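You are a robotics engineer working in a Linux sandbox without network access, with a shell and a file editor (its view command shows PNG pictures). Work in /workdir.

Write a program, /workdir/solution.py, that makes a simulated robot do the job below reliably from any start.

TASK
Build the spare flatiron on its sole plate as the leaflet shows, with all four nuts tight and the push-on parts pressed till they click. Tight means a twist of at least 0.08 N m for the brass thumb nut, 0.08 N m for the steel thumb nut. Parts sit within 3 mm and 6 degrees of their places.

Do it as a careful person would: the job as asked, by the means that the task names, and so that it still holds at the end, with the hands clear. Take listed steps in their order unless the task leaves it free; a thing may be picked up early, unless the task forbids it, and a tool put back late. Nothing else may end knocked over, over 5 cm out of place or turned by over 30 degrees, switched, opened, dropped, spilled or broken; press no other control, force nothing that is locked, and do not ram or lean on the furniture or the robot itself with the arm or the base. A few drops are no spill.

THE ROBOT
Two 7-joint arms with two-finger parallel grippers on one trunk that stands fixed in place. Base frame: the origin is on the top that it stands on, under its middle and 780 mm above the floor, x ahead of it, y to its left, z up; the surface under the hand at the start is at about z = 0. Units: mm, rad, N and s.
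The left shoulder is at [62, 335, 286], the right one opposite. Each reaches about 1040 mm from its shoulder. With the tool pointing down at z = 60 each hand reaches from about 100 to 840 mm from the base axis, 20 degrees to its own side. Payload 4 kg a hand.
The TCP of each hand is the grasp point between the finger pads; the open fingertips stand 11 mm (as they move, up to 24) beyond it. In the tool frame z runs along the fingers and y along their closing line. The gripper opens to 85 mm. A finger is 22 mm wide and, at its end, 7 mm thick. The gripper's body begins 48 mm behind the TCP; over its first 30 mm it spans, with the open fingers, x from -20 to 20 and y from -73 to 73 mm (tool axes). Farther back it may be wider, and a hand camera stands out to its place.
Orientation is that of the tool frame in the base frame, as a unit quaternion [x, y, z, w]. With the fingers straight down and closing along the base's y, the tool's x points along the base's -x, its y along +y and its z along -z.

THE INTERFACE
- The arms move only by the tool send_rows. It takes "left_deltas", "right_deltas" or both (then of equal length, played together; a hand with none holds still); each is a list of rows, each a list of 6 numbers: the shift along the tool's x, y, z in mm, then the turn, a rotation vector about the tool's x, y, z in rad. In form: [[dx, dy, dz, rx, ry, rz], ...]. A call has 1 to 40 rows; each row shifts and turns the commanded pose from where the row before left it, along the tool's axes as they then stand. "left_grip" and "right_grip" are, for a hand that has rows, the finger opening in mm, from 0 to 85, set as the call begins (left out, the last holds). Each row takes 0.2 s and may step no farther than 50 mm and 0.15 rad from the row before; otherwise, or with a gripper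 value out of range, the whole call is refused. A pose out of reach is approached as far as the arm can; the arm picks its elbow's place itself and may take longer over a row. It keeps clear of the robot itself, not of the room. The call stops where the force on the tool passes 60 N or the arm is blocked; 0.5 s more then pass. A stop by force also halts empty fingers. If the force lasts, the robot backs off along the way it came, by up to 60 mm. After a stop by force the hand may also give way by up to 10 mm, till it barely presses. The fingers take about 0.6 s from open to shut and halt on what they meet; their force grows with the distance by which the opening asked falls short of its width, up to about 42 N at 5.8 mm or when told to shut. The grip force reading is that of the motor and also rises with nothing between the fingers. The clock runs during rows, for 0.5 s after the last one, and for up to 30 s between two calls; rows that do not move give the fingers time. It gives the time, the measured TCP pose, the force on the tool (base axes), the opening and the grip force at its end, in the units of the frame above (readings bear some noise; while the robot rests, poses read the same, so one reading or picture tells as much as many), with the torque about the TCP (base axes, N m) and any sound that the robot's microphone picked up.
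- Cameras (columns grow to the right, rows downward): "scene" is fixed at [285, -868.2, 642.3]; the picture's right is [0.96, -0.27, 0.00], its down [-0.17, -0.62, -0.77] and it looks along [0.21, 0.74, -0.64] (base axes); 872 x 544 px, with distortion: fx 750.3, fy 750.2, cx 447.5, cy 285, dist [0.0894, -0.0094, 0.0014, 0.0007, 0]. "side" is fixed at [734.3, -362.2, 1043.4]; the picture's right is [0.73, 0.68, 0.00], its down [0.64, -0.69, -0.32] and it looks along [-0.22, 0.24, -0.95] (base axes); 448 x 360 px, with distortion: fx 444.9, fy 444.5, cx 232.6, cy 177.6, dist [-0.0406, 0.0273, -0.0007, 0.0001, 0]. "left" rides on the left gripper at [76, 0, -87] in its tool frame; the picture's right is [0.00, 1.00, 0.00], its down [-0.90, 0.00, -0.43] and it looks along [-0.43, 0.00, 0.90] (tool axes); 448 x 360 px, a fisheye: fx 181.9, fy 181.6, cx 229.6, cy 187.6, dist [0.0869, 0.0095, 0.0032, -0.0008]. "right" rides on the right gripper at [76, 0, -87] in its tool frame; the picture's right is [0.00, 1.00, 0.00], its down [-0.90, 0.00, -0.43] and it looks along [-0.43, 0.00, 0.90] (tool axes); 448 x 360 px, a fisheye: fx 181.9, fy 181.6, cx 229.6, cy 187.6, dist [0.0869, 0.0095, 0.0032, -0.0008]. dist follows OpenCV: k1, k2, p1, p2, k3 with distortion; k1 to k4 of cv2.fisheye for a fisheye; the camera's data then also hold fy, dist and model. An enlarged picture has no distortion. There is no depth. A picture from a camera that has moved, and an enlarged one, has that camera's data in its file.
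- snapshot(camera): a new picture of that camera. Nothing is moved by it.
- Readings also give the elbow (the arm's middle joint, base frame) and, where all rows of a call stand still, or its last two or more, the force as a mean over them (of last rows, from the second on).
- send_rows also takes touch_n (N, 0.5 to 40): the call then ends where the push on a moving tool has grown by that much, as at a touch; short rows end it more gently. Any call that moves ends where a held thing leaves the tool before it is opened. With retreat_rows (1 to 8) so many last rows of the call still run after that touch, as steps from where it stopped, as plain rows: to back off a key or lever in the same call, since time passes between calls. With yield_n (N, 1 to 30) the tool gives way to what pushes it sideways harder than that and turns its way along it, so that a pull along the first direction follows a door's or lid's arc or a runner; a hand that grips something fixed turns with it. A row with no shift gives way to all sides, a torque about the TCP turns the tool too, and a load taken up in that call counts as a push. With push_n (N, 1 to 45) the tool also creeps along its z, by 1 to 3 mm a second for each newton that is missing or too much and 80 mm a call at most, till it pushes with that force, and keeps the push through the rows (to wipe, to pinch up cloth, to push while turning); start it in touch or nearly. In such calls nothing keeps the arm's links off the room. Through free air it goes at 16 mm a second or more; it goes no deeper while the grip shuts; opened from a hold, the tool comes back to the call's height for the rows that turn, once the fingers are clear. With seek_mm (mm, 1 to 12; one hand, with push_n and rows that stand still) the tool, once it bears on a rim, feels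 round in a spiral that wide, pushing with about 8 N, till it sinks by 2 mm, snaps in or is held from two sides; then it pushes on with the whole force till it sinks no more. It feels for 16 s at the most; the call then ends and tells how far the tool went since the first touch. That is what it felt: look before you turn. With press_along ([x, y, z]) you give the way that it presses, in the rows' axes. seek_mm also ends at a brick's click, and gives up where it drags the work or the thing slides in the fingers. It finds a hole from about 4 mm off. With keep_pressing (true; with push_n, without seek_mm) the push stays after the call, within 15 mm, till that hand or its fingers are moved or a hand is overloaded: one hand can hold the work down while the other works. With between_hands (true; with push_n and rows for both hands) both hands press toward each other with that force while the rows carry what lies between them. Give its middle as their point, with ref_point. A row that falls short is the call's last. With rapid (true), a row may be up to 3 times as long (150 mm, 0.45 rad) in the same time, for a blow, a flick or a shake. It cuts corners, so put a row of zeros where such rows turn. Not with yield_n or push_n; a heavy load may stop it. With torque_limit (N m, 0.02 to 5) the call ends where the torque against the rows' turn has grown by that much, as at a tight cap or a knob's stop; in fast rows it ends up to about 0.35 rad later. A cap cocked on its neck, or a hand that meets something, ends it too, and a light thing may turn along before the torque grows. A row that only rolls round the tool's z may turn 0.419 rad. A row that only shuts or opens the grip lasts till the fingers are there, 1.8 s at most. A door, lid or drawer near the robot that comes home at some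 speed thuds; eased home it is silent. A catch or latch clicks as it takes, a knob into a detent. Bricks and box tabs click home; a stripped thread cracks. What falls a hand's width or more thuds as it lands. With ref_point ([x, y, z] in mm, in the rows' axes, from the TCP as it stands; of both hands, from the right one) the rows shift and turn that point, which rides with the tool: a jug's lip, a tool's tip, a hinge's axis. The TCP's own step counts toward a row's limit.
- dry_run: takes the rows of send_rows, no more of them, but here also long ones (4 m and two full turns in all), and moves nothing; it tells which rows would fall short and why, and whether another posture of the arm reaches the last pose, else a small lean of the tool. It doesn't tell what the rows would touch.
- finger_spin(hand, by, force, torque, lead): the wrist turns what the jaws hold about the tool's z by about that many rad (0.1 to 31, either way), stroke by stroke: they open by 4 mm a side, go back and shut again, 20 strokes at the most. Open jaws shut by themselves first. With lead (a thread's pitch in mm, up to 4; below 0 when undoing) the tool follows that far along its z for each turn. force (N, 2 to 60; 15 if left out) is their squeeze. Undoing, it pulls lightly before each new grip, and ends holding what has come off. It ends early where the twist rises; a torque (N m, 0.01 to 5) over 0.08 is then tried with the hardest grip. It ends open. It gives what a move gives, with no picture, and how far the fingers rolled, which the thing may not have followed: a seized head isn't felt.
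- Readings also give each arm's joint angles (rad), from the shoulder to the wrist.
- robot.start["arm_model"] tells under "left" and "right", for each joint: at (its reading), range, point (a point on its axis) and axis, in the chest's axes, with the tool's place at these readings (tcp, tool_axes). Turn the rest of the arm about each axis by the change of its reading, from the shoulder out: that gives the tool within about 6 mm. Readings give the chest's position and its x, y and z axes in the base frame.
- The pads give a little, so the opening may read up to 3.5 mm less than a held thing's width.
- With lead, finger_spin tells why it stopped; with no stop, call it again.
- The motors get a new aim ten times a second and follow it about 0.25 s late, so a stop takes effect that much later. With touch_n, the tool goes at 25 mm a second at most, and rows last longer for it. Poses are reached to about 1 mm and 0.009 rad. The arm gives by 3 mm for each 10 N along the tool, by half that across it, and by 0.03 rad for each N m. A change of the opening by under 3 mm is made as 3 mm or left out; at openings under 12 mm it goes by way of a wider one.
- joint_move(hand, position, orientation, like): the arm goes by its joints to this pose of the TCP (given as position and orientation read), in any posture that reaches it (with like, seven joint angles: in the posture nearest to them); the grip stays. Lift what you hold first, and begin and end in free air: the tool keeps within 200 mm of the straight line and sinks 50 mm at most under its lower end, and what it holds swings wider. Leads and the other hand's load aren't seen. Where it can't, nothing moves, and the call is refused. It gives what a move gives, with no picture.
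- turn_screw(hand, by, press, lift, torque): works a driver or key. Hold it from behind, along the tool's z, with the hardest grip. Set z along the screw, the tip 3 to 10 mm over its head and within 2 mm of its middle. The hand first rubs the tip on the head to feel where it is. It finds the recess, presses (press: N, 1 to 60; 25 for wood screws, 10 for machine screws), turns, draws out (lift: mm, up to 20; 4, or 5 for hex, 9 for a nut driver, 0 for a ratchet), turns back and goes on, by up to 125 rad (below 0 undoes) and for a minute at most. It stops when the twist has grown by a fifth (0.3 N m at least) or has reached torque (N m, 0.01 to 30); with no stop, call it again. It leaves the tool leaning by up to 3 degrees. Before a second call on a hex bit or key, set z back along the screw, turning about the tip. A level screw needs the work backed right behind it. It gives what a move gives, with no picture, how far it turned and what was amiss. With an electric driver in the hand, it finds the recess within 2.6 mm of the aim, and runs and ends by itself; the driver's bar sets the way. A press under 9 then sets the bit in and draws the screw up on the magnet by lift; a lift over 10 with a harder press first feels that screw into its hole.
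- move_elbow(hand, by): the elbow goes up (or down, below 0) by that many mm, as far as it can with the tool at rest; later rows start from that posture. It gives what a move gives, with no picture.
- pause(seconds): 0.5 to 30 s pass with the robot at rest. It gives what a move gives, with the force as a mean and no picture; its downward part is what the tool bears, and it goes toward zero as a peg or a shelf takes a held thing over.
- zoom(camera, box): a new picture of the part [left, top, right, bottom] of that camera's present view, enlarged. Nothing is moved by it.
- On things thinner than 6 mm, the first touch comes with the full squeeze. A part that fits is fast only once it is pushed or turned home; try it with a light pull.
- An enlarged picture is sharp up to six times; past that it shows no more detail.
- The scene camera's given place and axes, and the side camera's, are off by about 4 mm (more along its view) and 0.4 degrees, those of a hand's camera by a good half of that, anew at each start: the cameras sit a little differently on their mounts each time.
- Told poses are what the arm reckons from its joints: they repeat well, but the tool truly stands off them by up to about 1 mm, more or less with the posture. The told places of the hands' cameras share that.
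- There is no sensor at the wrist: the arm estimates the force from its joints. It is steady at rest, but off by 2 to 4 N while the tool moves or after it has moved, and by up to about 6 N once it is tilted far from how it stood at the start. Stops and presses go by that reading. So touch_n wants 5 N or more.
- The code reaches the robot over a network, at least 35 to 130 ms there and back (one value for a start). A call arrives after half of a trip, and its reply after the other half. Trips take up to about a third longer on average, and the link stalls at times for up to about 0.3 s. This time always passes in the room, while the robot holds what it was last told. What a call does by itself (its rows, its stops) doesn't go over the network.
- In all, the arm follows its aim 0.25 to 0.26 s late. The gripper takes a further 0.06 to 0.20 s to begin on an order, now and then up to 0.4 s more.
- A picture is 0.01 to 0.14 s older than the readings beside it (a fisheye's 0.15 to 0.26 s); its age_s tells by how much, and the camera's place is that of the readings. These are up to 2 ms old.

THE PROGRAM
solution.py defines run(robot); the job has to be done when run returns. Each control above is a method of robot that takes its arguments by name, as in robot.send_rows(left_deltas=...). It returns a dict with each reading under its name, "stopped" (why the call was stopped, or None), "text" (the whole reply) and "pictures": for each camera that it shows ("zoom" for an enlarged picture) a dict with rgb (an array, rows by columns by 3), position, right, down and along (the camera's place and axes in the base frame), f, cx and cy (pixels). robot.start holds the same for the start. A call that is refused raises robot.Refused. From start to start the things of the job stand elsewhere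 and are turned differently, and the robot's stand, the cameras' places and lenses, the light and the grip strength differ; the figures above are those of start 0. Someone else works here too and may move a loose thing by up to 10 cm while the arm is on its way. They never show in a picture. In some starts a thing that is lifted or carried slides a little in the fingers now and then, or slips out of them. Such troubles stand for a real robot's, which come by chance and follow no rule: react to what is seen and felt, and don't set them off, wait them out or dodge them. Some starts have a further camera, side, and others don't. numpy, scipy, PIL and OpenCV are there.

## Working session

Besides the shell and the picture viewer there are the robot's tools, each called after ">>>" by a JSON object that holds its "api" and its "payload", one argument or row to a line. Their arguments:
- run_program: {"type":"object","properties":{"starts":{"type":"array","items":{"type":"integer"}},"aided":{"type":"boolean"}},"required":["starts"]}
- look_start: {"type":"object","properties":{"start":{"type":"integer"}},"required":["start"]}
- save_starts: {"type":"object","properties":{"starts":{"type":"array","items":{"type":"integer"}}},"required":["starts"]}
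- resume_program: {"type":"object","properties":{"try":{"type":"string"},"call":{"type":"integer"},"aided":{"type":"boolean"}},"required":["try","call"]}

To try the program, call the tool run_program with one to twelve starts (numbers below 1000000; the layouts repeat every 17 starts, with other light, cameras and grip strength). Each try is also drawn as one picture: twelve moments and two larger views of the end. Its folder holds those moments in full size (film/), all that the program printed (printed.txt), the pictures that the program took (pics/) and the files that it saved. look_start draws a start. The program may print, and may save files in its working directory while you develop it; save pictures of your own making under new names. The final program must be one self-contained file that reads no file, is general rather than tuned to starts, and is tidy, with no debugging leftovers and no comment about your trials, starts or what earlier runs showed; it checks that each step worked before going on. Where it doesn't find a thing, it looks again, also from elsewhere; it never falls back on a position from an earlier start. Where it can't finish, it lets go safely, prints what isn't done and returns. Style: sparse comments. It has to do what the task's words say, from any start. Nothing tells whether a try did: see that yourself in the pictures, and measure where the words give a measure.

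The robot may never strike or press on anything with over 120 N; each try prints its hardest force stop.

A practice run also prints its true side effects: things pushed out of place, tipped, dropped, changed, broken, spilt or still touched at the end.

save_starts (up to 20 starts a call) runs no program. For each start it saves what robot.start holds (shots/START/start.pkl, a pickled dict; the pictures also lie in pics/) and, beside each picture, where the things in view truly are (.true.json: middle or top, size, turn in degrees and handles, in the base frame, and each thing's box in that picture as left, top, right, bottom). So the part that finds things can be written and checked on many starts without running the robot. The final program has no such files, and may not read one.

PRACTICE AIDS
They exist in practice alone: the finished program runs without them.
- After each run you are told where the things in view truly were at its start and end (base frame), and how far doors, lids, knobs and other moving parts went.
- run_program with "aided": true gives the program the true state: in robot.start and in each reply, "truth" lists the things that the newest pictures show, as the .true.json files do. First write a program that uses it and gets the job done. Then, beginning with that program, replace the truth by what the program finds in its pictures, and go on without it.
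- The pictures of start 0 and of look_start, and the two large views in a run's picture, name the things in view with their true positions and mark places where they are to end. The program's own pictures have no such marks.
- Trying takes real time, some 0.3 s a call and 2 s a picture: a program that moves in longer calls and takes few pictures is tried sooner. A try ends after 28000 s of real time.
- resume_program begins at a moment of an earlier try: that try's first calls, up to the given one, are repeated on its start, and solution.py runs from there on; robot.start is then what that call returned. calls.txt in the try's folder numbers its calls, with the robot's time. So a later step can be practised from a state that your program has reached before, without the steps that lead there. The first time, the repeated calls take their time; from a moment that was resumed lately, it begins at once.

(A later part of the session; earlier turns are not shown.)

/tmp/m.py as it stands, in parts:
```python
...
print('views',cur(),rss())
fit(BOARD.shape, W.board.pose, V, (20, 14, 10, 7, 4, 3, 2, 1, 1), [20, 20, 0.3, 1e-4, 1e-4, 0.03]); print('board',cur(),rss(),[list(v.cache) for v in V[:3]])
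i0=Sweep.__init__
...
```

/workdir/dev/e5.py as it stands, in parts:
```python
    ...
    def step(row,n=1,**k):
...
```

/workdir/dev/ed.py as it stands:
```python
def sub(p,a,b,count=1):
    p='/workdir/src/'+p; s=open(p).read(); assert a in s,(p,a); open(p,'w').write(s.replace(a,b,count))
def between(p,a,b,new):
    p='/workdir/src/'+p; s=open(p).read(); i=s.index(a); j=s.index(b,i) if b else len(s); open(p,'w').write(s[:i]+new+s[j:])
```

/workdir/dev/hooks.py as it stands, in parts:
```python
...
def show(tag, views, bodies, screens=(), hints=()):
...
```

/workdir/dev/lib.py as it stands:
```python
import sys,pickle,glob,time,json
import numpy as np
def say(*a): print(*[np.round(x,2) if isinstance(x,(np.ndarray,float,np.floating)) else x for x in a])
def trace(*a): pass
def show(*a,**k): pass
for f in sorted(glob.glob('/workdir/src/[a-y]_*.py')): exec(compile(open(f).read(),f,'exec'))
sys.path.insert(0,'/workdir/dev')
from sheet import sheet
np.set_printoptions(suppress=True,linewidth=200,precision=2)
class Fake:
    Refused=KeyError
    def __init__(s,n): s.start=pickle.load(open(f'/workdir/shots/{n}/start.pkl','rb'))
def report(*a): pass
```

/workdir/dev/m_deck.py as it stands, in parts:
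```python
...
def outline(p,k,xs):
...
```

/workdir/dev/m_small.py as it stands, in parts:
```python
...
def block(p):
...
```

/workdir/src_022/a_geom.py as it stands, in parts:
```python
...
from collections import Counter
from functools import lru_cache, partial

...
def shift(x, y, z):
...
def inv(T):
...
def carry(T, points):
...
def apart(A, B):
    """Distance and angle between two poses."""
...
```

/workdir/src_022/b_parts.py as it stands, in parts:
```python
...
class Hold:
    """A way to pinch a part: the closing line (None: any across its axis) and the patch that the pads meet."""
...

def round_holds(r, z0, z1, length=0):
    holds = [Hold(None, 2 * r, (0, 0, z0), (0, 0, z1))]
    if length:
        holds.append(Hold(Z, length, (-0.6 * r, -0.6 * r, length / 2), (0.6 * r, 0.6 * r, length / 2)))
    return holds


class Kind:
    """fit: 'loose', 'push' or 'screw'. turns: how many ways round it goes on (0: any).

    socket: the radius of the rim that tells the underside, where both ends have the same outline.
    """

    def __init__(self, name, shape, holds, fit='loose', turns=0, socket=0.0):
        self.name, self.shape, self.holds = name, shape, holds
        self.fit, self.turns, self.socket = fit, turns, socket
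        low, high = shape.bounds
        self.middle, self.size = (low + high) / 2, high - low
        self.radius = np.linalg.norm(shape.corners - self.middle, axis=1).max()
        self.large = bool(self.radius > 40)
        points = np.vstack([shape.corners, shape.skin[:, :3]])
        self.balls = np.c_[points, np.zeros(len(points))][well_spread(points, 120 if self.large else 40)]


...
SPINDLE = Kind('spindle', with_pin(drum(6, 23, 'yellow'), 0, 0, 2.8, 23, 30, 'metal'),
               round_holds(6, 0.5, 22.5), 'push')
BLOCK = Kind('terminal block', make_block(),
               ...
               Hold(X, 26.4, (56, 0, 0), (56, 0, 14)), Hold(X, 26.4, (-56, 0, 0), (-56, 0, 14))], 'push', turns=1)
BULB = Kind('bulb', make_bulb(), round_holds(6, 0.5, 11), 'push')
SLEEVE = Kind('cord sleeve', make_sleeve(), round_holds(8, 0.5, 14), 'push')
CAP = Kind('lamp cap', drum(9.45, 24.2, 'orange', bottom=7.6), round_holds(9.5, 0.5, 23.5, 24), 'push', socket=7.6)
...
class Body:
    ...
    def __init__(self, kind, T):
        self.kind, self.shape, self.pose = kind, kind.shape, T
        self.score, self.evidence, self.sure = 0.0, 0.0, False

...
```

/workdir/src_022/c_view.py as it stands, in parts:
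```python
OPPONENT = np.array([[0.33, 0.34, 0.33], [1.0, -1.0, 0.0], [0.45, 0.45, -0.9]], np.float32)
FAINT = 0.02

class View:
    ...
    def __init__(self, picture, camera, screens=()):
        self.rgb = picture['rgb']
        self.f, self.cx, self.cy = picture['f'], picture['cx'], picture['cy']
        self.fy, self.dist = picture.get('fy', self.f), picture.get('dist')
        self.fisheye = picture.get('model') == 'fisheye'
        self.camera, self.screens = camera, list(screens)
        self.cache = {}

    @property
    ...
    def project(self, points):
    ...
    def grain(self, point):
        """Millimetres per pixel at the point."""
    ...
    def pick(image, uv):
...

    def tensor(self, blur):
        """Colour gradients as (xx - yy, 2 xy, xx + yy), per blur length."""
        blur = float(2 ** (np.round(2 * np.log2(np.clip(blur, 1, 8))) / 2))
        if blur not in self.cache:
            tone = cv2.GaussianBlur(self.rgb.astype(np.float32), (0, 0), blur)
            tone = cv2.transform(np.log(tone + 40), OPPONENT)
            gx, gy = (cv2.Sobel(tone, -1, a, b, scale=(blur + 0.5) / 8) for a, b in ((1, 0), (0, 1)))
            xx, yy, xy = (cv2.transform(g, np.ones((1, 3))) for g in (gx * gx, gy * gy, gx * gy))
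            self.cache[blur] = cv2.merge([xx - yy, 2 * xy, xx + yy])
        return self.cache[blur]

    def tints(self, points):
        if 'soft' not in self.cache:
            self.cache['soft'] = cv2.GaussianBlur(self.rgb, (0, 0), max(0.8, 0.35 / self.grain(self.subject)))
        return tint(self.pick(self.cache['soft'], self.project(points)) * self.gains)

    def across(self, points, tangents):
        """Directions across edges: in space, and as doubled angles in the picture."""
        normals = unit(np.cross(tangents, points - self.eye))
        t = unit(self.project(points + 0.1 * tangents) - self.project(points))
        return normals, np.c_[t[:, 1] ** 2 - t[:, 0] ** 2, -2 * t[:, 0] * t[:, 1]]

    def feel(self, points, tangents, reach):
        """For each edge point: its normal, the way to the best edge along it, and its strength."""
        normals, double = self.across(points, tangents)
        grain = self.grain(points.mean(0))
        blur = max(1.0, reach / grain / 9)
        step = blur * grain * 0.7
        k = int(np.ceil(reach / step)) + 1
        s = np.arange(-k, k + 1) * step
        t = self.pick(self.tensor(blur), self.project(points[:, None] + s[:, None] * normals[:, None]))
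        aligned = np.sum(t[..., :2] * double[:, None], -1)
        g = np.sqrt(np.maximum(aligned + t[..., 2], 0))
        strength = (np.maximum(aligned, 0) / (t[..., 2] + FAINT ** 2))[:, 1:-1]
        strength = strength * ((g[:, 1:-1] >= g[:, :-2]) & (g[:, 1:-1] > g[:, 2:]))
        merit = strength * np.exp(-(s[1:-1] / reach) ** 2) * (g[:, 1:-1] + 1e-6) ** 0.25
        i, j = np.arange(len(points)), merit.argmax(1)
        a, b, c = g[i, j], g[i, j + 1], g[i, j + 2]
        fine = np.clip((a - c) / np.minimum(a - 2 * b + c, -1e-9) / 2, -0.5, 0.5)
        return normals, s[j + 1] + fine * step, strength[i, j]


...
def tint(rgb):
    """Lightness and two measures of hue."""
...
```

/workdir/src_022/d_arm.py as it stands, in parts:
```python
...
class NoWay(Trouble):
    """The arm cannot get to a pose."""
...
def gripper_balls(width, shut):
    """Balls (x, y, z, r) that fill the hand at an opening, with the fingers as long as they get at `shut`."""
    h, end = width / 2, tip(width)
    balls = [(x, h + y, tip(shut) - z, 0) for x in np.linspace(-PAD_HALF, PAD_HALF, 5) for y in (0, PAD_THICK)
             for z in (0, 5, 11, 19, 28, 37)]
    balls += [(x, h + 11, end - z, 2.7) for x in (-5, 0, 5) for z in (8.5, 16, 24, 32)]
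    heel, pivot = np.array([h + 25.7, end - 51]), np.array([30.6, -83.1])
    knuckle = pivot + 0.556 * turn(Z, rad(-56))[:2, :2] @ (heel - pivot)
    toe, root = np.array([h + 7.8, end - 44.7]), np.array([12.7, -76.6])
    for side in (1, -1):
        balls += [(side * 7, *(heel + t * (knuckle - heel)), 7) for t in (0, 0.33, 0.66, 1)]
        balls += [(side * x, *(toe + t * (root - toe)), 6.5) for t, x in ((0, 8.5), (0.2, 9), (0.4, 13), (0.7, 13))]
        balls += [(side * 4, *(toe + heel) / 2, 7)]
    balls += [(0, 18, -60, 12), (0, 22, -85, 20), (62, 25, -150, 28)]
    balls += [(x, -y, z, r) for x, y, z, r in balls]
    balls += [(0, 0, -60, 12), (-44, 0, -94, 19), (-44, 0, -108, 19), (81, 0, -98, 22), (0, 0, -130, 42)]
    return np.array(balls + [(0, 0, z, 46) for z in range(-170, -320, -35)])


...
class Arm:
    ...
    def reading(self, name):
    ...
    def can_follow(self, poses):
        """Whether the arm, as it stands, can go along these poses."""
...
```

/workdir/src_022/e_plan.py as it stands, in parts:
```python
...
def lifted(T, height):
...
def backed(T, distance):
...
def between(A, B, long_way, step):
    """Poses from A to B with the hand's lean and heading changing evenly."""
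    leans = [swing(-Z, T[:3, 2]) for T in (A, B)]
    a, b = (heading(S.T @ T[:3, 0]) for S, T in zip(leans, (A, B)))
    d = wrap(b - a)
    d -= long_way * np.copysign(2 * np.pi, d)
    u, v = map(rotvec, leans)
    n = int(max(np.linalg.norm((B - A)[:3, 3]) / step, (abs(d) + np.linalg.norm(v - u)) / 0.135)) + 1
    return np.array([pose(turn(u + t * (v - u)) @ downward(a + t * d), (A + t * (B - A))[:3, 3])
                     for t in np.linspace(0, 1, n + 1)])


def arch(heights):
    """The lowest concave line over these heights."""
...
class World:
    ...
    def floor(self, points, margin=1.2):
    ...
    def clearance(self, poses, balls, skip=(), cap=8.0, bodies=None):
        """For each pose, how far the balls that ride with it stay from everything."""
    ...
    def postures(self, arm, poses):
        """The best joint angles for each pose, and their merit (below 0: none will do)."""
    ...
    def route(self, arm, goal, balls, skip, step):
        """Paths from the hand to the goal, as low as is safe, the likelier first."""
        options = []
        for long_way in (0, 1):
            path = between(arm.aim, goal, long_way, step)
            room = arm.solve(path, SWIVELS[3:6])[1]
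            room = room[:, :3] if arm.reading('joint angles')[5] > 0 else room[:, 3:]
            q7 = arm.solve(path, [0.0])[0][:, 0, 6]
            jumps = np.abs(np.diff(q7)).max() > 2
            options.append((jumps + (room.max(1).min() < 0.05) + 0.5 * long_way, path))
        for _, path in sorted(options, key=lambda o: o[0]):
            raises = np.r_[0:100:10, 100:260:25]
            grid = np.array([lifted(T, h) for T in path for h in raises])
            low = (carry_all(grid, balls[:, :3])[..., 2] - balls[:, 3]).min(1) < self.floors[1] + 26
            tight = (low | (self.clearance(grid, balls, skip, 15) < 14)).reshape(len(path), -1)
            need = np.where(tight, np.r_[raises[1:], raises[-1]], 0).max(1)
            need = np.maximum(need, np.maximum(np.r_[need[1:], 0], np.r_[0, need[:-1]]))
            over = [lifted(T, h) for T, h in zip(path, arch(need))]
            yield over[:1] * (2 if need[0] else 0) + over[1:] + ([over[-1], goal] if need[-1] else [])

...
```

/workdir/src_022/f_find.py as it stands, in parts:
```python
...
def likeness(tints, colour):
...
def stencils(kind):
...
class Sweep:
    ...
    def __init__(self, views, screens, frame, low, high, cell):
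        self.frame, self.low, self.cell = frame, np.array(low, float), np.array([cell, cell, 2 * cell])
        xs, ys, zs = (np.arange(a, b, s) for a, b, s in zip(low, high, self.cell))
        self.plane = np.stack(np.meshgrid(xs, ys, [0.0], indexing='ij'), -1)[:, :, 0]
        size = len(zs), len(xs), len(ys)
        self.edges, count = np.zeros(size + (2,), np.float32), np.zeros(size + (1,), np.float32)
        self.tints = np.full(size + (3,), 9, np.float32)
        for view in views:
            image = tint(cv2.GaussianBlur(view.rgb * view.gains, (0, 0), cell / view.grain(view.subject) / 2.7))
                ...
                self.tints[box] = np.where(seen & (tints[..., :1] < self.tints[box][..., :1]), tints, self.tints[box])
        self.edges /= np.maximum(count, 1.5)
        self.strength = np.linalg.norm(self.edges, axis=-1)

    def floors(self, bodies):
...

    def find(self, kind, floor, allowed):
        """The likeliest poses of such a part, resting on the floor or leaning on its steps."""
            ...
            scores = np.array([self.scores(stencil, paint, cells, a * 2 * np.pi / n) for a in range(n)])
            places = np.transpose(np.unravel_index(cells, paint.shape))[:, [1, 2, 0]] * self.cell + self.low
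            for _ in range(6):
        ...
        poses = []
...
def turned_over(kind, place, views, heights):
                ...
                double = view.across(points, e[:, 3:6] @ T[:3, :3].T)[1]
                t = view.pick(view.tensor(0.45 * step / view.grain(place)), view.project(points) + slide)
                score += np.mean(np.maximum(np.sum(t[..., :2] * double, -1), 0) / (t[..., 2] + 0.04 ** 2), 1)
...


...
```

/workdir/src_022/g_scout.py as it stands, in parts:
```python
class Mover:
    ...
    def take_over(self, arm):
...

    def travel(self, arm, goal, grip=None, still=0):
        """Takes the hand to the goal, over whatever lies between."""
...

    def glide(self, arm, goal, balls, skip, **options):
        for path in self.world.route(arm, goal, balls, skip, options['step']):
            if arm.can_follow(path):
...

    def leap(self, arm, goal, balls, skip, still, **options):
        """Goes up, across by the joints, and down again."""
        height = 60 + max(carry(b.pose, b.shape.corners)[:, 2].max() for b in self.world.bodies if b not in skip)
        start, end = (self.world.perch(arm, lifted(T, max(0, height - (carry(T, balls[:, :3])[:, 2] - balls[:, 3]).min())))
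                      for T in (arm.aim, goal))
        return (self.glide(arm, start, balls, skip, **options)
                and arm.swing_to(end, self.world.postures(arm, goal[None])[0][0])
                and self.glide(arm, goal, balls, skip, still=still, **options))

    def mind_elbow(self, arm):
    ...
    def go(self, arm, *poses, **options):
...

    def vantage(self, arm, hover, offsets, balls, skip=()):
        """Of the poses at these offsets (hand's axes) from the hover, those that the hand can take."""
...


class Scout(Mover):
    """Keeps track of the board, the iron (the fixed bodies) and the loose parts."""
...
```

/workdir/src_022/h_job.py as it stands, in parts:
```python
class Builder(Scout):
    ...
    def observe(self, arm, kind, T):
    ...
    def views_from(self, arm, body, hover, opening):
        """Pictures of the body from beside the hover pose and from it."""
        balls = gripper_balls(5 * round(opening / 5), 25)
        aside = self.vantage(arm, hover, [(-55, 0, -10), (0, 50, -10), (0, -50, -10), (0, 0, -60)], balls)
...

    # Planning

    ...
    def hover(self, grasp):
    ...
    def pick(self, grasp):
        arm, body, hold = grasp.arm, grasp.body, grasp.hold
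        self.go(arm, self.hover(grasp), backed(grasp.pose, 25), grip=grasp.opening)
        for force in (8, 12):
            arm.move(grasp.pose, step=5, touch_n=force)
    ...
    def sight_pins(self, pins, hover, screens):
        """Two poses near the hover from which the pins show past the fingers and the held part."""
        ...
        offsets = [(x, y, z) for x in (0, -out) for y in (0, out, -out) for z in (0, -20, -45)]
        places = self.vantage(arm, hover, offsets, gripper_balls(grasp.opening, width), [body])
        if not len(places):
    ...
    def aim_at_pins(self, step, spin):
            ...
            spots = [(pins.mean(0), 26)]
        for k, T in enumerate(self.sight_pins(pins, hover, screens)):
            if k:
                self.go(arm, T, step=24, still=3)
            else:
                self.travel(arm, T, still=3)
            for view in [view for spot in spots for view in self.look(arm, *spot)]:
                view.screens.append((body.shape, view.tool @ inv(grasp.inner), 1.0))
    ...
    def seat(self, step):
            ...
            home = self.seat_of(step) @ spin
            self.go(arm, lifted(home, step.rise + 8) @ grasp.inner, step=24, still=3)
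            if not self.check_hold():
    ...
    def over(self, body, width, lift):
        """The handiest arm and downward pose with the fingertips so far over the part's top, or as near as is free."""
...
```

```bash
cd /workdir && for r in runs/020_start{0,2,4,5,10,14} runs/022_start{7,1,10,14}; do echo; echo -n "$r "; grep -E "=====|\] pins" $r/log.txt | sed -E 's/^\[[0-9]+ [0-9]+s\] //; s/real.*//' | awk '/=====/{printf " %s:", substr($2,1,4); next} /^pins/{printf " %s",$(NF-1)}' | cut -c1-400; done
```

```text
runs/020_start0  elem: 0.8 plat: 0.83 left: 0.8 righ: 0.74 spac: 0.84 ther: 0.59 spin: 0.59 bloc: 0.68 fuse: 0.78 cove: 0.86 deck: 0.77 fron: 0.69 rear: 0.69 knob: 0.84 hand: 0.89 0.89 bulb: 0.0 0.0 0.85 slee: 0.82 cap: 0.65 end:

runs/020_start2  elem: 0.85 plat: 0.85 left: 0.8 righ: spac: 0.82 ther: 0.62 0.66 spin: 0.7 bloc: 0.79 0.74 fuse: 0.83 cove: 0.84 deck: 0.81 fron: 0.71 rear: 0.68 knob: 0.77 hand: 0.89 0.89 bulb: 0.46 0.42 0.59 0.57 end:

runs/020_start4  elem: 0.77 plat: 0.82 left: 0.68 righ: 0.85 spac: 0.75 ther: 0.64 spin: 0.0 0.76 bloc: 0.75 fuse: 0.72 cove: 0.83 deck: 0.75 fron: 0.68 rear: 0.63 0.62 knob: 0.82 hand: 0.82 bulb: 0.81 slee: 0.81 cap: 0.87 end:

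runs/020_start5  elem: 0.72 plat: 0.83 left: 0.68 righ: 0.7 spac: 0.72 ther: 0.74 spin: 0.9 bloc: 0.84 fuse: 0.79 cove: 0.78 deck: 0.81 fron: 0.73 rear: 0.73 knob: 0.71 hand: 0.92 bulb: 0.41 0.42 0.51 0.52 0.49 0.41 0.4 0.0 0.61 0.66 0.56 0.55 slee: 0.0 0.51 0.52 cap: end:

runs/020_start10  elem: 0.85 plat: 0.82 left: 0.81 righ: 0.88 0.9 spac: 0.74 ther: 0.8 spin: 0.88 bloc: 0.72 fuse: 0.82 cove: 0.82 deck: 0.74 fron: 0.64 rear: 0.68 knob: 0.86 hand: 0.92 bulb: 0.84 slee: 0.82 cap: end:

runs/020_start14  elem: 0.85 plat: 0.85 left: 0.85 righ: 0.82 spac: 0.75 ther: spin: end:

runs/022_start7  elem: 0.88 plat: 0.79 left: 0.78 righ: 0.79 spac: 0.78 ther: 0.65 spin: 0.4 bloc: 0.74 fuse: 0.82 cove: 0.84 deck: 0.75 fron: 0.73 rear: 0.75 knob: 0.85 hand: 0.97 bulb: 0.84 slee: 0.87 cap: 0.81 end:

runs/022_start1  elem: 0.89 plat: 0.78 left: 0.87 righ: 0.82 0.85 spac: 0.77 0.78 ther: 0.67 spin: 0.78 bloc: 0.82 fuse: 0.83 0.27 0.08 cove: 0.83 deck: 0.73 fron: 0.65 end:

runs/022_start10  elem: 0.83 plat: 0.74 left: 0.81 0.97 0.98 0.98 0.98 0.98 0.98 0.5 0.35 0.98 0.28 0.26 righ: 0.03 0.07 0.19 0.17 0.12 0.18 0.19 0.2 0.2 0.2 0.1 0.12 end:

runs/022_start14  elem: 0.88 plat: 0.86 left: 0.12 0.13 0.12 0.13 0.13 0.11 0.1 0.11 righ: 0.07 0.06 0.07 0.15 0.08 0.07 0.08 0.08 end:
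```

```bash
cd /workdir && cat dev/data.py dev/t_survey.py dev/t_smoke.py; cat dev/t_review.py | head -40
```

```text
exec(open('/workdir/dev/v.py').read()); exec(open('/workdir/dev/truth.py').read())
STARTS=(0,2,4,5,6,7,8,10,11,13,14,15)
def survey_data(n):
    V=[v for r in records(f'018_start{n}/../018_start{n}') for v in thaw(r)[0]]
    B0=pickle.load(open(f'/workdir/runs/018_start{n}/truth.pkl','rb'))[1]@shift(0,-7.5,0)
    return V,fit(BOARD.shape,B0,V,(4,3,2,1,1),[3,3,.3,1e-4,1e-4,.01])
"""t_survey.py 018:0 020:2 ...: whole-survey search against the truth"""
exec(open('/workdir/dev/data.py').read())
ALL=[s.kind for s in LEAFLET.values()]
for a in sys.argv[1:]:
    run,n=a.split(':'); n=int(n)
    if run=='018': V,B=survey_data(n)
    else: r=records(f'{run}_start{n}')[0]; V=thaw(r)[0]; B=[T for k,T,m in r['screens'] if k=='JIG'][0]
    g=balance(V,B)
    for v in V: v.gains=g
    t=time.time(); search.options=[]; tr=shot_truth(n%17) if not glob.glob(f'/workdir/shots/{n}') else shot_truth(n)
    W=World([],B); W.bodies=[Body(JIG,B),Body(SOLE,B@SOLE_PLACE)]; F,leads=search(V,W,list(dict.fromkeys(ALL)),np.array([[-440,-225],[440,180]])); line=f' leads {len(leads)}'
    for k in dict.fromkeys(ALL):
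        tk=[x for x in tr if true_kind(x) is k]; tc=np.array([x['centre'] for x in tk]).reshape(-1,3)
        mine=[b for b in F if b.kind is k]; line+=' '+k.name.split()[-1][:4]
        for b in mine:
            d=np.linalg.norm(tc-b.middle,axis=1) if len(tc) else None
            line+=f' {b.score*100:.0f}'
            if d is not None:
                x=tk[d.argmin()]; tilt=np.degrees(b.tilt)
                line+=f'!FAR{d.min():.0f}' if d.min()>4 else f'!T{tilt:.0f}/{x["tilt"]}' if min(abs(tilt-x['tilt']),abs(180-tilt-x['tilt']))>9 else '!REV' if k.turns==1 and abs(wrap(heading(b.pose[:3,0])-rad(x['yaw'])))>.3 else ''
        if len(mine)<ALL.count(k): line+=' !MISSING'+str([f'{b.score*100:.0f}' for b in leads if b.kind is k and(not len(tc) or np.linalg.norm(tc-b.middle,axis=1).min()<5)])
        r=[b.score for b in search.options if b.kind is k and all(np.linalg.norm(b.middle-m.middle)>k.radius for m in mine)]
        line+=f'({max(r+[0])*100:.0f})'
    print(a,f'{time.time()-t:.0f}s',line,flush=True)

exec(open('/workdir/dev/lib.py').read()); exec(open('/workdir/dev/truth.py').read())
np.set_printoptions(suppress=True, linewidth=220, precision=2)
say=lambda *a:print('     ',*a)
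for n in map(int,sys.argv[1:]):
    rig=Rig(Fake(n)); B=true_world(rig,shot_truth(n))
    for name,step in LEAFLET.items():
        bs=[b for b in B.loose if b.kind is step.kind]
        if not bs: continue
        body=bs[0]
        t=time.time(); m,arm,poses=B.plan_stereo(body.middle,97,body.pose[:3,2]*bool(body.kind.socket and abs(body.pose[2,2])<.7))
        print(name,'stereo',round(m,1),arm.side,f'{time.time()-t:.1f}s')
        for k in range(4):
            g,direct=B.plan(step,body)
            B.active=g.arm; g.arm.aim=g.goal@g.inner
            if direct: break
            body.pose=resting(body.kind,at_rest(body.kind,g.goal[:3,:3]),np.r_[carry(g.goal,body.kind.middle)[:2],9])
        B.held=g
        spin = pose((inv(B.seat_of(step)) @ g.goal)[:3, :3])
        host = B.built[step.host] if step.host else B.sole
        hover = lifted(B.seat_of(step) @ spin, step.rise + 12) @ g.inner
        t=time.time(); B.sight_pins(carry(host.pose, step.pins - [0, 0, 4]),hover,B.screens(host,body))
        B.held=None
        body.pose=B.seat_of(step); B.built[name]=body; B.fixed.append(body)
"""t_review.py RUN_startN [records]: repeats the search of logged close and wide looks"""
exec(open('/workdir/dev/data.py').read())
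ALL=list(dict.fromkeys(s.kind for s in LEAFLET.values()))
R=records(sys.argv[1]); B=[T for k,T,m in R[0]['screens'] if k=='JIG'][0]; g=balance(thaw(R[0])[0],B); out=[]
for i in eval(sys.argv[2]) if len(sys.argv)>2 else range(len(R)):
    r=R[i]
    if r['tag'] not in('review','close') or len(r['views'])!=2: continue
    V,old,_=thaw(r)
    A=np.array([np.eye(3)-np.outer(v.camera[:3,2],v.camera[:3,2]) for v in V]); rays=[unit(v.camera[:3,:3]@[(224-v.cx)/v.f,(224-v.cy)/v.fy,1]) for v in V]
    A=np.array([np.eye(3)-np.outer(d,d) for d in rays]); point=np.linalg.solve(A.sum(0),sum(a@v.eye for a,v in zip(A,V)))
    for v in V: v.gains=g; v.subject=point
    close=V[0].grain(point)<.35
    if not close and len(sys.argv)<3: continue
    W=World([],[T for k,T,m in r['screens'] if k=='JIG'][0]); W.bodies=[Body(globals()[k],T) for k,T,m in r['screens'] if k not in('fingers','BOARD')]
    m=carry(inv(W.board.pose),point)[:2]; h=45 if close else 135; t=time.time(); search.options=[]
    F,L=search(V,W,ALL,(m-h,m+h),[Body(globals()[k],T) for k,T in r.get('hints',[])],[point]*bool(close))
    nm=lambda k:k.name.split()[-1 if 'nut' not in k.name else 0][:5]
    f=lambda b:f"{nm(b.kind)} {b.score*100:.0f}/{b.evidence*100:.0f} t{np.degrees(b.tilt):.0f} d{np.linalg.norm(b.middle-point):.0f}"
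    print(i,f'{time.time()-t:.0f}s','old',*[f"{nm(k)} t{np.degrees(angle(T[:3,2],Z)):.0f}" for k,T in old],'=>',', '.join(map(f,F)),'| L',', '.join(map(f,sorted(L,key=lambda b:-b.evidence)[:1])),flush=True)
```

```bash
cd /workdir && export OMP_NUM_THREADS=1 OPENBLAS_NUM_THREADS=1 && (nohup python3 dev/t_survey.py 022:1 022:5 022:6 022:7 022:9 022:10 022:14 020:0 020:2 020:4 018:8 018:11 018:13 018:15 > /tmp/base_survey.txt 2>&1 &) ; sleep 8; 
cat > /tmp/e1.py <<'EOF'
exec(open('/workdir/dev/ed.py').read())
# ---- memory
between('c_view.py','    def tensor(self, blur):','    def tints(self','''    def gradients(self, blur, uv):
        """Colour gradients at these pixels as (xx - yy, 2 xy, xx + yy), per blur length."""
        blur = float(2 ** (np.round(2 * np.log2(np.clip(blur, 1, 8))) / 2))
        if blur not in self.cache:
            tone = cv2.GaussianBlur(self.rgb.astype(np.float32), (0, 0), blur)
            tone = cv2.transform(np.log(tone + 40), OPPONENT)
            gx, gy = (cv2.Sobel(tone, -1, a, b, scale=(blur + 0.5) / 8) for a, b in ((1, 0), (0, 1)))
            xx, yy, xy = (cv2.transform(g, np.ones((1, 3))) for g in (gx * gx, gy * gy, gx * gy))
            scale = PACKING / np.sqrt(xx + yy + 1e-12)
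            self.cache[blur] = cv2.merge([(t * scale).astype(np.int16) for t in (xx - yy, 2 * xy, xx + yy)])
        roots = self.pick(self.cache[blur], uv) / np.float32(PACKING)
        return roots * roots[..., 2:]

''')
sub('c_view.py','FAINT = 0.02','FAINT, PACKING = 0.02, 8000')
sub('c_view.py','self.pick(self.tensor(blur), self.project(','self.gradients(blur, self.project(')
sub('f_find.py','view.pick(view.tensor(0.45 * step / view.grain(place)), view.project(points) + slide)','view.gradients(0.45 * step / view.grain(place), view.project(points) + slide)')
sub('f_find.py','''        self.edges, count = np.zeros(size + (2,), np.float32), np.zeros(size + (1,), np.float32)
        self.tints = np.full(size + (3,), 9, np.float32)''','''        self.edges, count = np.zeros(size + (2,), np.float32), np.zeros(size + (1,), np.uint8)
        self.tints = np.full(size + (3,), 9, np.float16)''')
sub('f_find.py','''        self.edges /= np.maximum(count, 1.5)
        self.strength = np.linalg.norm(self.edges, axis=-1)
''','''        for edges, n in zip(self.edges, count):
            edges /= np.maximum(n, 1.5)
''')
between('f_find.py','    def find(self, kind, floor, allowed):','            places = np.transpose','''    def hopeful(self, stencil, paint, floor, allowed):
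        """The cells in which the stencil could rest and where its colour and edges of several directions show."""
        window = (2 * int(0.7 * stencil.span / self.cell[0]) + 1,) * 2
        low, high = (grow(floor, np.ones(window)) for grow in (cv2.erode, cv2.dilate))
        cells, hopes = [], []
        for k in range(min(high.max() + 1, len(paint))):
            free = (k >= low) & (k <= low + 1) & (high > low + 1) if stencil.leaning else (k == floor) | (k == high)
            top = min(k + int(round(stencil.height / self.cell[2])), len(paint) - 1)
            edges = self.edges[top]
            busy = cv2.blur(np.hypot(*edges.T).T, window) - np.hypot(*cv2.blur(edges, window).T).T
            hope = paint[top] * busy * (free & allowed)
            cells.append(np.flatnonzero(hope > 0.01) + k * floor.size)
            hopes.append(hope[hope > 0.01])
        most = 6000 if stencil.leaning else 100000 if stencil.round else 20000
        return np.concatenate(cells)[np.argsort(-np.concatenate(hopes))[:most]]

    def find(self, kind, floor, allowed):
        """The likeliest poses of such a part, resting on the floor or leaning on its steps."""
        found, colour, paint = [], None, np.zeros(self.tints.shape[:3], np.float32)
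        for stencil in stencils(kind):
            if stencil.colour != colour:
                colour = stencil.colour
                for layer, tints in zip(paint, self.tints):
                    layer[:] = likeness(tints.astype(np.float32), colour)
            n = 1 if stencil.round else int(np.pi * stencil.span / self.cell[0] / 1.2)
            cells = self.hopeful(stencil, paint, floor, allowed)
            if not len(cells):
                continue
            scores = np.block([[self.scores(stencil, paint, some, a * 2 * np.pi / n)
                                for some in np.array_split(cells, len(cells) // 10000 + 1)] for a in range(n)])
''')
EOF
python3 /tmp/e1.py && grep -n "tensor\|strength" src/*.py dev/v.py dev/hooks.py | head; python3 /tmp/m.py
```

```text
src/c_view.py:102:        """For each edge point: its normal, the way to the best edge along it, and its strength."""
src/c_view.py:112:        strength = (np.maximum(aligned, 0) / (t[..., 2] + FAINT ** 2))[:, 1:-1]
src/c_view.py:113:        strength = strength * ((g[:, 1:-1] >= g[:, :-2]) & (g[:, 1:-1] > g[:, 2:]))
src/c_view.py:114:        merit = strength * np.exp(-(s[1:-1] / reach) ** 2) * (g[:, 1:-1] + 1e-6) ** 0.25
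src/c_view.py:118:        return normals, s[j + 1] + fine * step, strength[i, j]
src/c_view.py:145:            normals, gaps, strength = view.feel(points, tangents, span)
src/c_view.py:146:            weight = strength * np.maximum(0, 1 - (gaps / span / 1.2) ** 2) ** 2
base 90
views 121 121
board 291 295 [[2.8284271247461903, 2.0, 1.4142135623730951, 1.0], [4.0, 2.8284271247461903, 2.0, 1.4142135623730951, 1.0], [4.0, 2.8284271247461903, 2.0, 1.4142135623730951, 1.0]]
sweep (17, 327, 135, 3) 294 308 3.369337629
 find heating element 295 308 4
 find pressure plate 304 320 6
 find cover 328 333 10
 find deck 328 333 14
 find handle 333 333 17
sweep (18, 654, 270, 3) 365 383 30.683544777
 find brass nut 361 383 31
 find spacer 372 383 40
 find thermostat 377 383 47
 find spindle 377 383 53
 find terminal block 377 383 60
 find fuse 377 383 73
 find steel nut 377 383 78
 find knob 377 383 84
 find bulb 377 383 87
 find cord sleeve 377 383 95
 find lamp cap 377 383 100
end 335 383 108.234848946 [[2.8284271247461903, 2.0, 1.4142135623730951, 1.0, 'soft'], [4.0, 2.8284271247461903, 2.0, 1.4142135623730951, 1.0, 'soft'], [4.0, 2.8284271247461903, 2.0, 1.4142135623730951, 1.0, 'soft']]
```

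```bash
cd /workdir && export OMP_NUM_THREADS=1 OPENBLAS_NUM_THREADS=1 && cat > /tmp/e2.py <<'EOF'
exec(open('/workdir/dev/ed.py').read())
between('c_view.py','    def gradients(self, blur, uv):','    def across(self','''    @lru_cache(40)
    def packed_gradients(self, blur):
        tone = cv2.GaussianBlur(self.rgb.astype(np.float32), (0, 0), blur)
        tone = cv2.transform(np.log(tone + 40), OPPONENT)
        gx, gy = (cv2.Sobel(tone, -1, a, b, scale=(blur + 0.5) / 8) for a, b in ((1, 0), (0, 1)))
        xx, yy, xy = (cv2.transform(g, np.ones((1, 3))) for g in (gx * gx, gy * gy, gx * gy))
        scale = PACKING / np.sqrt(xx + yy + 1e-12)
        return cv2.merge([(t * scale).astype(np.int16) for t in (xx - yy, 2 * xy, xx + yy)])

    def gradients(self, blur, uv):
        """Colour gradients at these pixels as (xx - yy, 2 xy, xx + yy), per blur length."""
        blur = float(2 ** (np.round(2 * np.log2(np.clip(blur, 1, 8))) / 2))
        roots = self.pick(self.packed_gradients(blur), uv) / np.float32(PACKING)
        return roots * roots[..., 2:]

    @cached_property
    def soft(self):
        return cv2.GaussianBlur(self.rgb, (0, 0), max(0.8, 0.35 / self.grain(self.subject)))

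    def tints(self, points):
        return tint(self.pick(self.soft, self.project(points)) * self.gains)

''')
sub('c_view.py','''        self.cache = {}
''','')
sub('a_geom.py','from functools import lru_cache, partial','from functools import cached_property, lru_cache, partial')
EOF
python3 /tmp/e2.py; sed -i 's/,\[list(v.cache) for v in V\[:3\]\]//' /tmp/m.py; python3 /tmp/m.py; python3 -V; cat /tmp/base_survey.txt
```

```text
base 89
views 121 121
board 180 186
sweep (17, 327, 135, 3) 185 199 2.955648243
 find heating element 186 199 3
 find pressure plate 211 211 6
 find cover 220 237 9
 find deck 221 237 13
 find handle 228 237 16
sweep (18, 654, 270, 3) 274 274 29.857019418
 find brass nut 268 274 30
 find spacer 268 274 38
 find thermostat 255 279 46
 find spindle 259 279 51
 find terminal block 270 279 58
 find fuse 270 279 72
 find steel nut 270 279 77
 find knob 271 279 83
 find bulb 271 279 86
 find cord sleeve 271 279 95
 find lamp cap 271 279 100
end 228 279 107.876371814
Python 3.13.15
022:1 92s  leads 26 elem 83(0) plat 83(0) nut 81 79(64) spac 76(64) ther 73(0) spin 74(48) bloc 70(47) fuse 66(57) cove 67(43) deck 86(0) nut 74 74(58) knob 79(0) hand 78(0) bulb 65!T19/90(63) slee 74(58) cap 84(48)
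022:5 79s  leads 26 elem 85(0) plat 79(0) nut 81 80(64) spac 75(65) ther 69(0) spin 58!T67/77(65) bloc 68(54) fuse 71(54) cove 67(0) deck 83(0) nut 72 72(51) knob 78(0) hand 79(0) bulb 61!T4/90(66) slee 70(55) cap 76(0)
022:6 69s  leads 15 elem 84(0) plat 80(0) nut 78 80(62) spac 73(63) ther 70(0) spin 69(0) bloc 71(0) fuse 70(49) cove 61(41) deck 82(0) nut 71 66 58!FAR194(50) knob 75(0) hand 78(0) bulb 60(64) slee 66(53) cap 67(0)
```

```bash
cd /workdir && export OMP_NUM_THREADS=1 OPENBLAS_NUM_THREADS=1 && cat > /tmp/e3.py <<'EOF'
exec(open('/workdir/dev/ed.py').read())
# G: end to end holds
between('b_parts.py','def round_holds(','class Kind:','''def round_holds(r, z0, z1, length, end=0.0):
    """Round the middle, and from end to end; end is the radius of the smaller end, if one is."""
    end = end or 0.6 * r
    return [Hold(None, 2 * r, (0, 0, z0), (0, 0, z1)), Hold(Z, length, (-end, -end, length / 2), (end, end, length / 2))]


''')
sub('b_parts.py',"round_holds(6, 0.5, 22.5), 'push'","round_holds(6, 0.5, 22.5, 30, 2), 'push'")
sub('b_parts.py',"round_holds(6, 0.5, 11), 'push'","round_holds(6, 0.5, 11, 16.7, 2), 'push'")
sub('b_parts.py',"round_holds(8, 0.5, 14), 'push'","round_holds(8, 0.5, 14, 37.7, 4), 'push'")
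sub('b_parts.py',"self.score, self.evidence, self.sure = 0.0, 0.0, False","self.score, self.evidence, self.sure, self.handled = 0.0, 0.0, False, False")
# H: knuckle
sub('d_arm.py',"balls += [(side * 7, *(heel + t * (knuckle - heel)), 7) for t in (0, 0.33, 0.66, 1)]",
 "balls += [(side * 7, *(heel + t * (knuckle - heel)), 7.5 + 3 * t) for t in (0, 0.33, 0.66, 1)]\n        balls += [(side * 7, *(knuckle - [2, 13]), 10.5)]")
# A: paths
sub('e_plan.py','''    """Poses from A to B with the hand's lean and heading changing evenly."""''','''    """Poses from A to B, two to a row, with the hand's lean and heading changing evenly."""''')
sub('e_plan.py','np.linspace(0, 1, n + 1)])','np.linspace(0, 1, 2 * n + 1)])')
sub('e_plan.py','''            over = [lifted(T, h) for T, h in zip(path, arch(need))]
            yield over[:1] * (2 if need[0] else 0) + over[1:] + ([over[-1], goal] if need[-1] else [])''',
'''            over = [lifted(T, h) for T, h in zip(path, arch(need))][::2]
            yield over[:1] * (3 if need[0] else 0) + over[1:] + ([over[-1], over[-1], goal] if need[-1] else [])''')
between('g_scout.py','    def travel(self, arm, goal','    def glide(self','''    def outline(self, *widths):
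        """Balls that fill the hand at these openings and between them, and what it holds."""
        low, high = (4 * round(f(widths) / 4) for f in (min, max))
        balls = [gripper_balls(width, width) for width in {low, (low + high) / 2, high}]
        if self.held:
            points = carry(inv(self.held.inner), self.held.body.kind.balls[:, :3])
            balls.append(np.c_[points, np.ones(len(points))])
        return np.vstack(balls)

    @property
    def load(self):
        return [self.held.body] if self.held else []

    def travel(self, arm, goal, grip=None, still=0):
        """Takes the hand to the goal: straight if that is near and free, else over whatever lies between."""
        balls = self.outline(arm.width, arm.width if grip is None else grip)
        options = dict(grip=grip, step=24 if self.held else 45, still=still)
        self.mind_elbow(arm)
        length, twist = apart(arm.aim, goal)
        if length < 140 and twist < 0.45:
            if self.world.clearance(between(arm.aim, goal, 0, 8), balls, self.load).min() > 4 and arm.can_follow([goal]):
                return self.go(arm, goal, **options)
        if grip is not None and abs(grip - arm.width) > 3:
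            raised = np.array([lifted(arm.aim, h) for h in range(0, 150, 10)])
            k = np.argmax(self.world.clearance(raised, balls) > 4)
            if k:
                self.go(arm, raised[k], step=20)
        posture = self.world.postures(arm, goal[None])[0][0]
        change = np.abs(posture - arm.reading('joint angles'))
        if abs(posture[1]) < 0.3:
            change[:3] *= 0.4
        ways = [self.glide, self.leap] if self.held or change.max() < 1.0 else [self.leap, self.glide]
        if not any(way(arm, goal, balls, **options) for way in ways):
            self.world.shunned.append((arm, goal, 3))
            raise NoWay('the arm found no way')

''')
sub('g_scout.py','''    def glide(self, arm, goal, balls, skip, **options):
        for path in self.world.route(arm, goal, balls, skip, options['step']):''','''    def glide(self, arm, goal, balls, **options):
        for path in self.world.route(arm, goal, balls, self.load, options['step']):''')
sub('g_scout.py','def leap(self, arm, goal, balls, skip, still, **options):','def leap(self, arm, goal, balls, still, **options):')
sub('g_scout.py','for b in self.world.bodies if b not in skip)','for b in self.world.bodies if b not in self.load)')
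sub('g_scout.py','self.glide(arm, start, balls, skip, **options)','self.glide(arm, start, balls, **options)')
sub('g_scout.py','self.glide(arm, goal, balls, skip, still=still, **options)','self.glide(arm, goal, balls, still=still, **options)')
between('g_scout.py','    def vantage(self','class Scout','''    def vantage(self, arm, hover, offsets, width):
        """Of the poses at these offsets (hand's axes) from the hover, those that the hand can take."""
        poses = np.array([lifted(T, max(0, hover[2, 3] - T[2, 3])) for T in (hover @ shift(*o) for o in offsets)])
        free = self.world.clearance(poses, self.outline(width), self.load)
        return poses[(self.world.postures(arm, poses)[1] > 0) & (free > 5)]


''')
between('h_job.py','        balls = gripper_balls(5 * round(opening / 5), 25)','    # Planning','''        aside = self.vantage(arm, hover, [(-55, 0, -10), (0, 50, -10), (0, -50, -10), (0, 0, -60)], opening)
        self.take_over(arm)
        views = []
        for T in [*aside[:1], hover]:
            self.travel(arm, T, grip=opening, still=3)
            views += self.observe(arm, body.kind, body.pose)
        return views

''')
sub('h_job.py','''        self.go(arm, self.hover(grasp), backed(grasp.pose, 25), grip=grasp.opening)
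''','''        self.travel(arm, self.hover(grasp), grip=grasp.opening, still=1)
        self.go(arm, backed(grasp.pose, 25), step=20)
''')
sub('h_job.py','places = self.vantage(arm, hover, offsets, gripper_balls(grasp.opening, width), [body])','places = self.vantage(arm, hover, offsets, width)')
sub('h_job.py','''        for k, T in enumerate(self.sight_pins(pins, hover, screens)):
            if k:
                self.go(arm, T, step=24, still=3)
            else:
                self.travel(arm, T, still=3)
''','''        for T in self.sight_pins(pins, hover, screens):
            self.travel(arm, T, still=3)
''')
sub('h_job.py','self.go(arm, lifted(home, step.rise + 8) @ grasp.inner, step=24, still=3)','self.travel(arm, lifted(home, step.rise + 8) @ grasp.inner, still=3)')
EOF
python3 /tmp/e3.py; cat /tmp/base_survey.txt | cut -c1-30
```

```text
022:1 92s  leads 26 elem 83(0)
022:5 79s  leads 26 elem 85(0)
022:6 69s  leads 15 elem 84(0)
```

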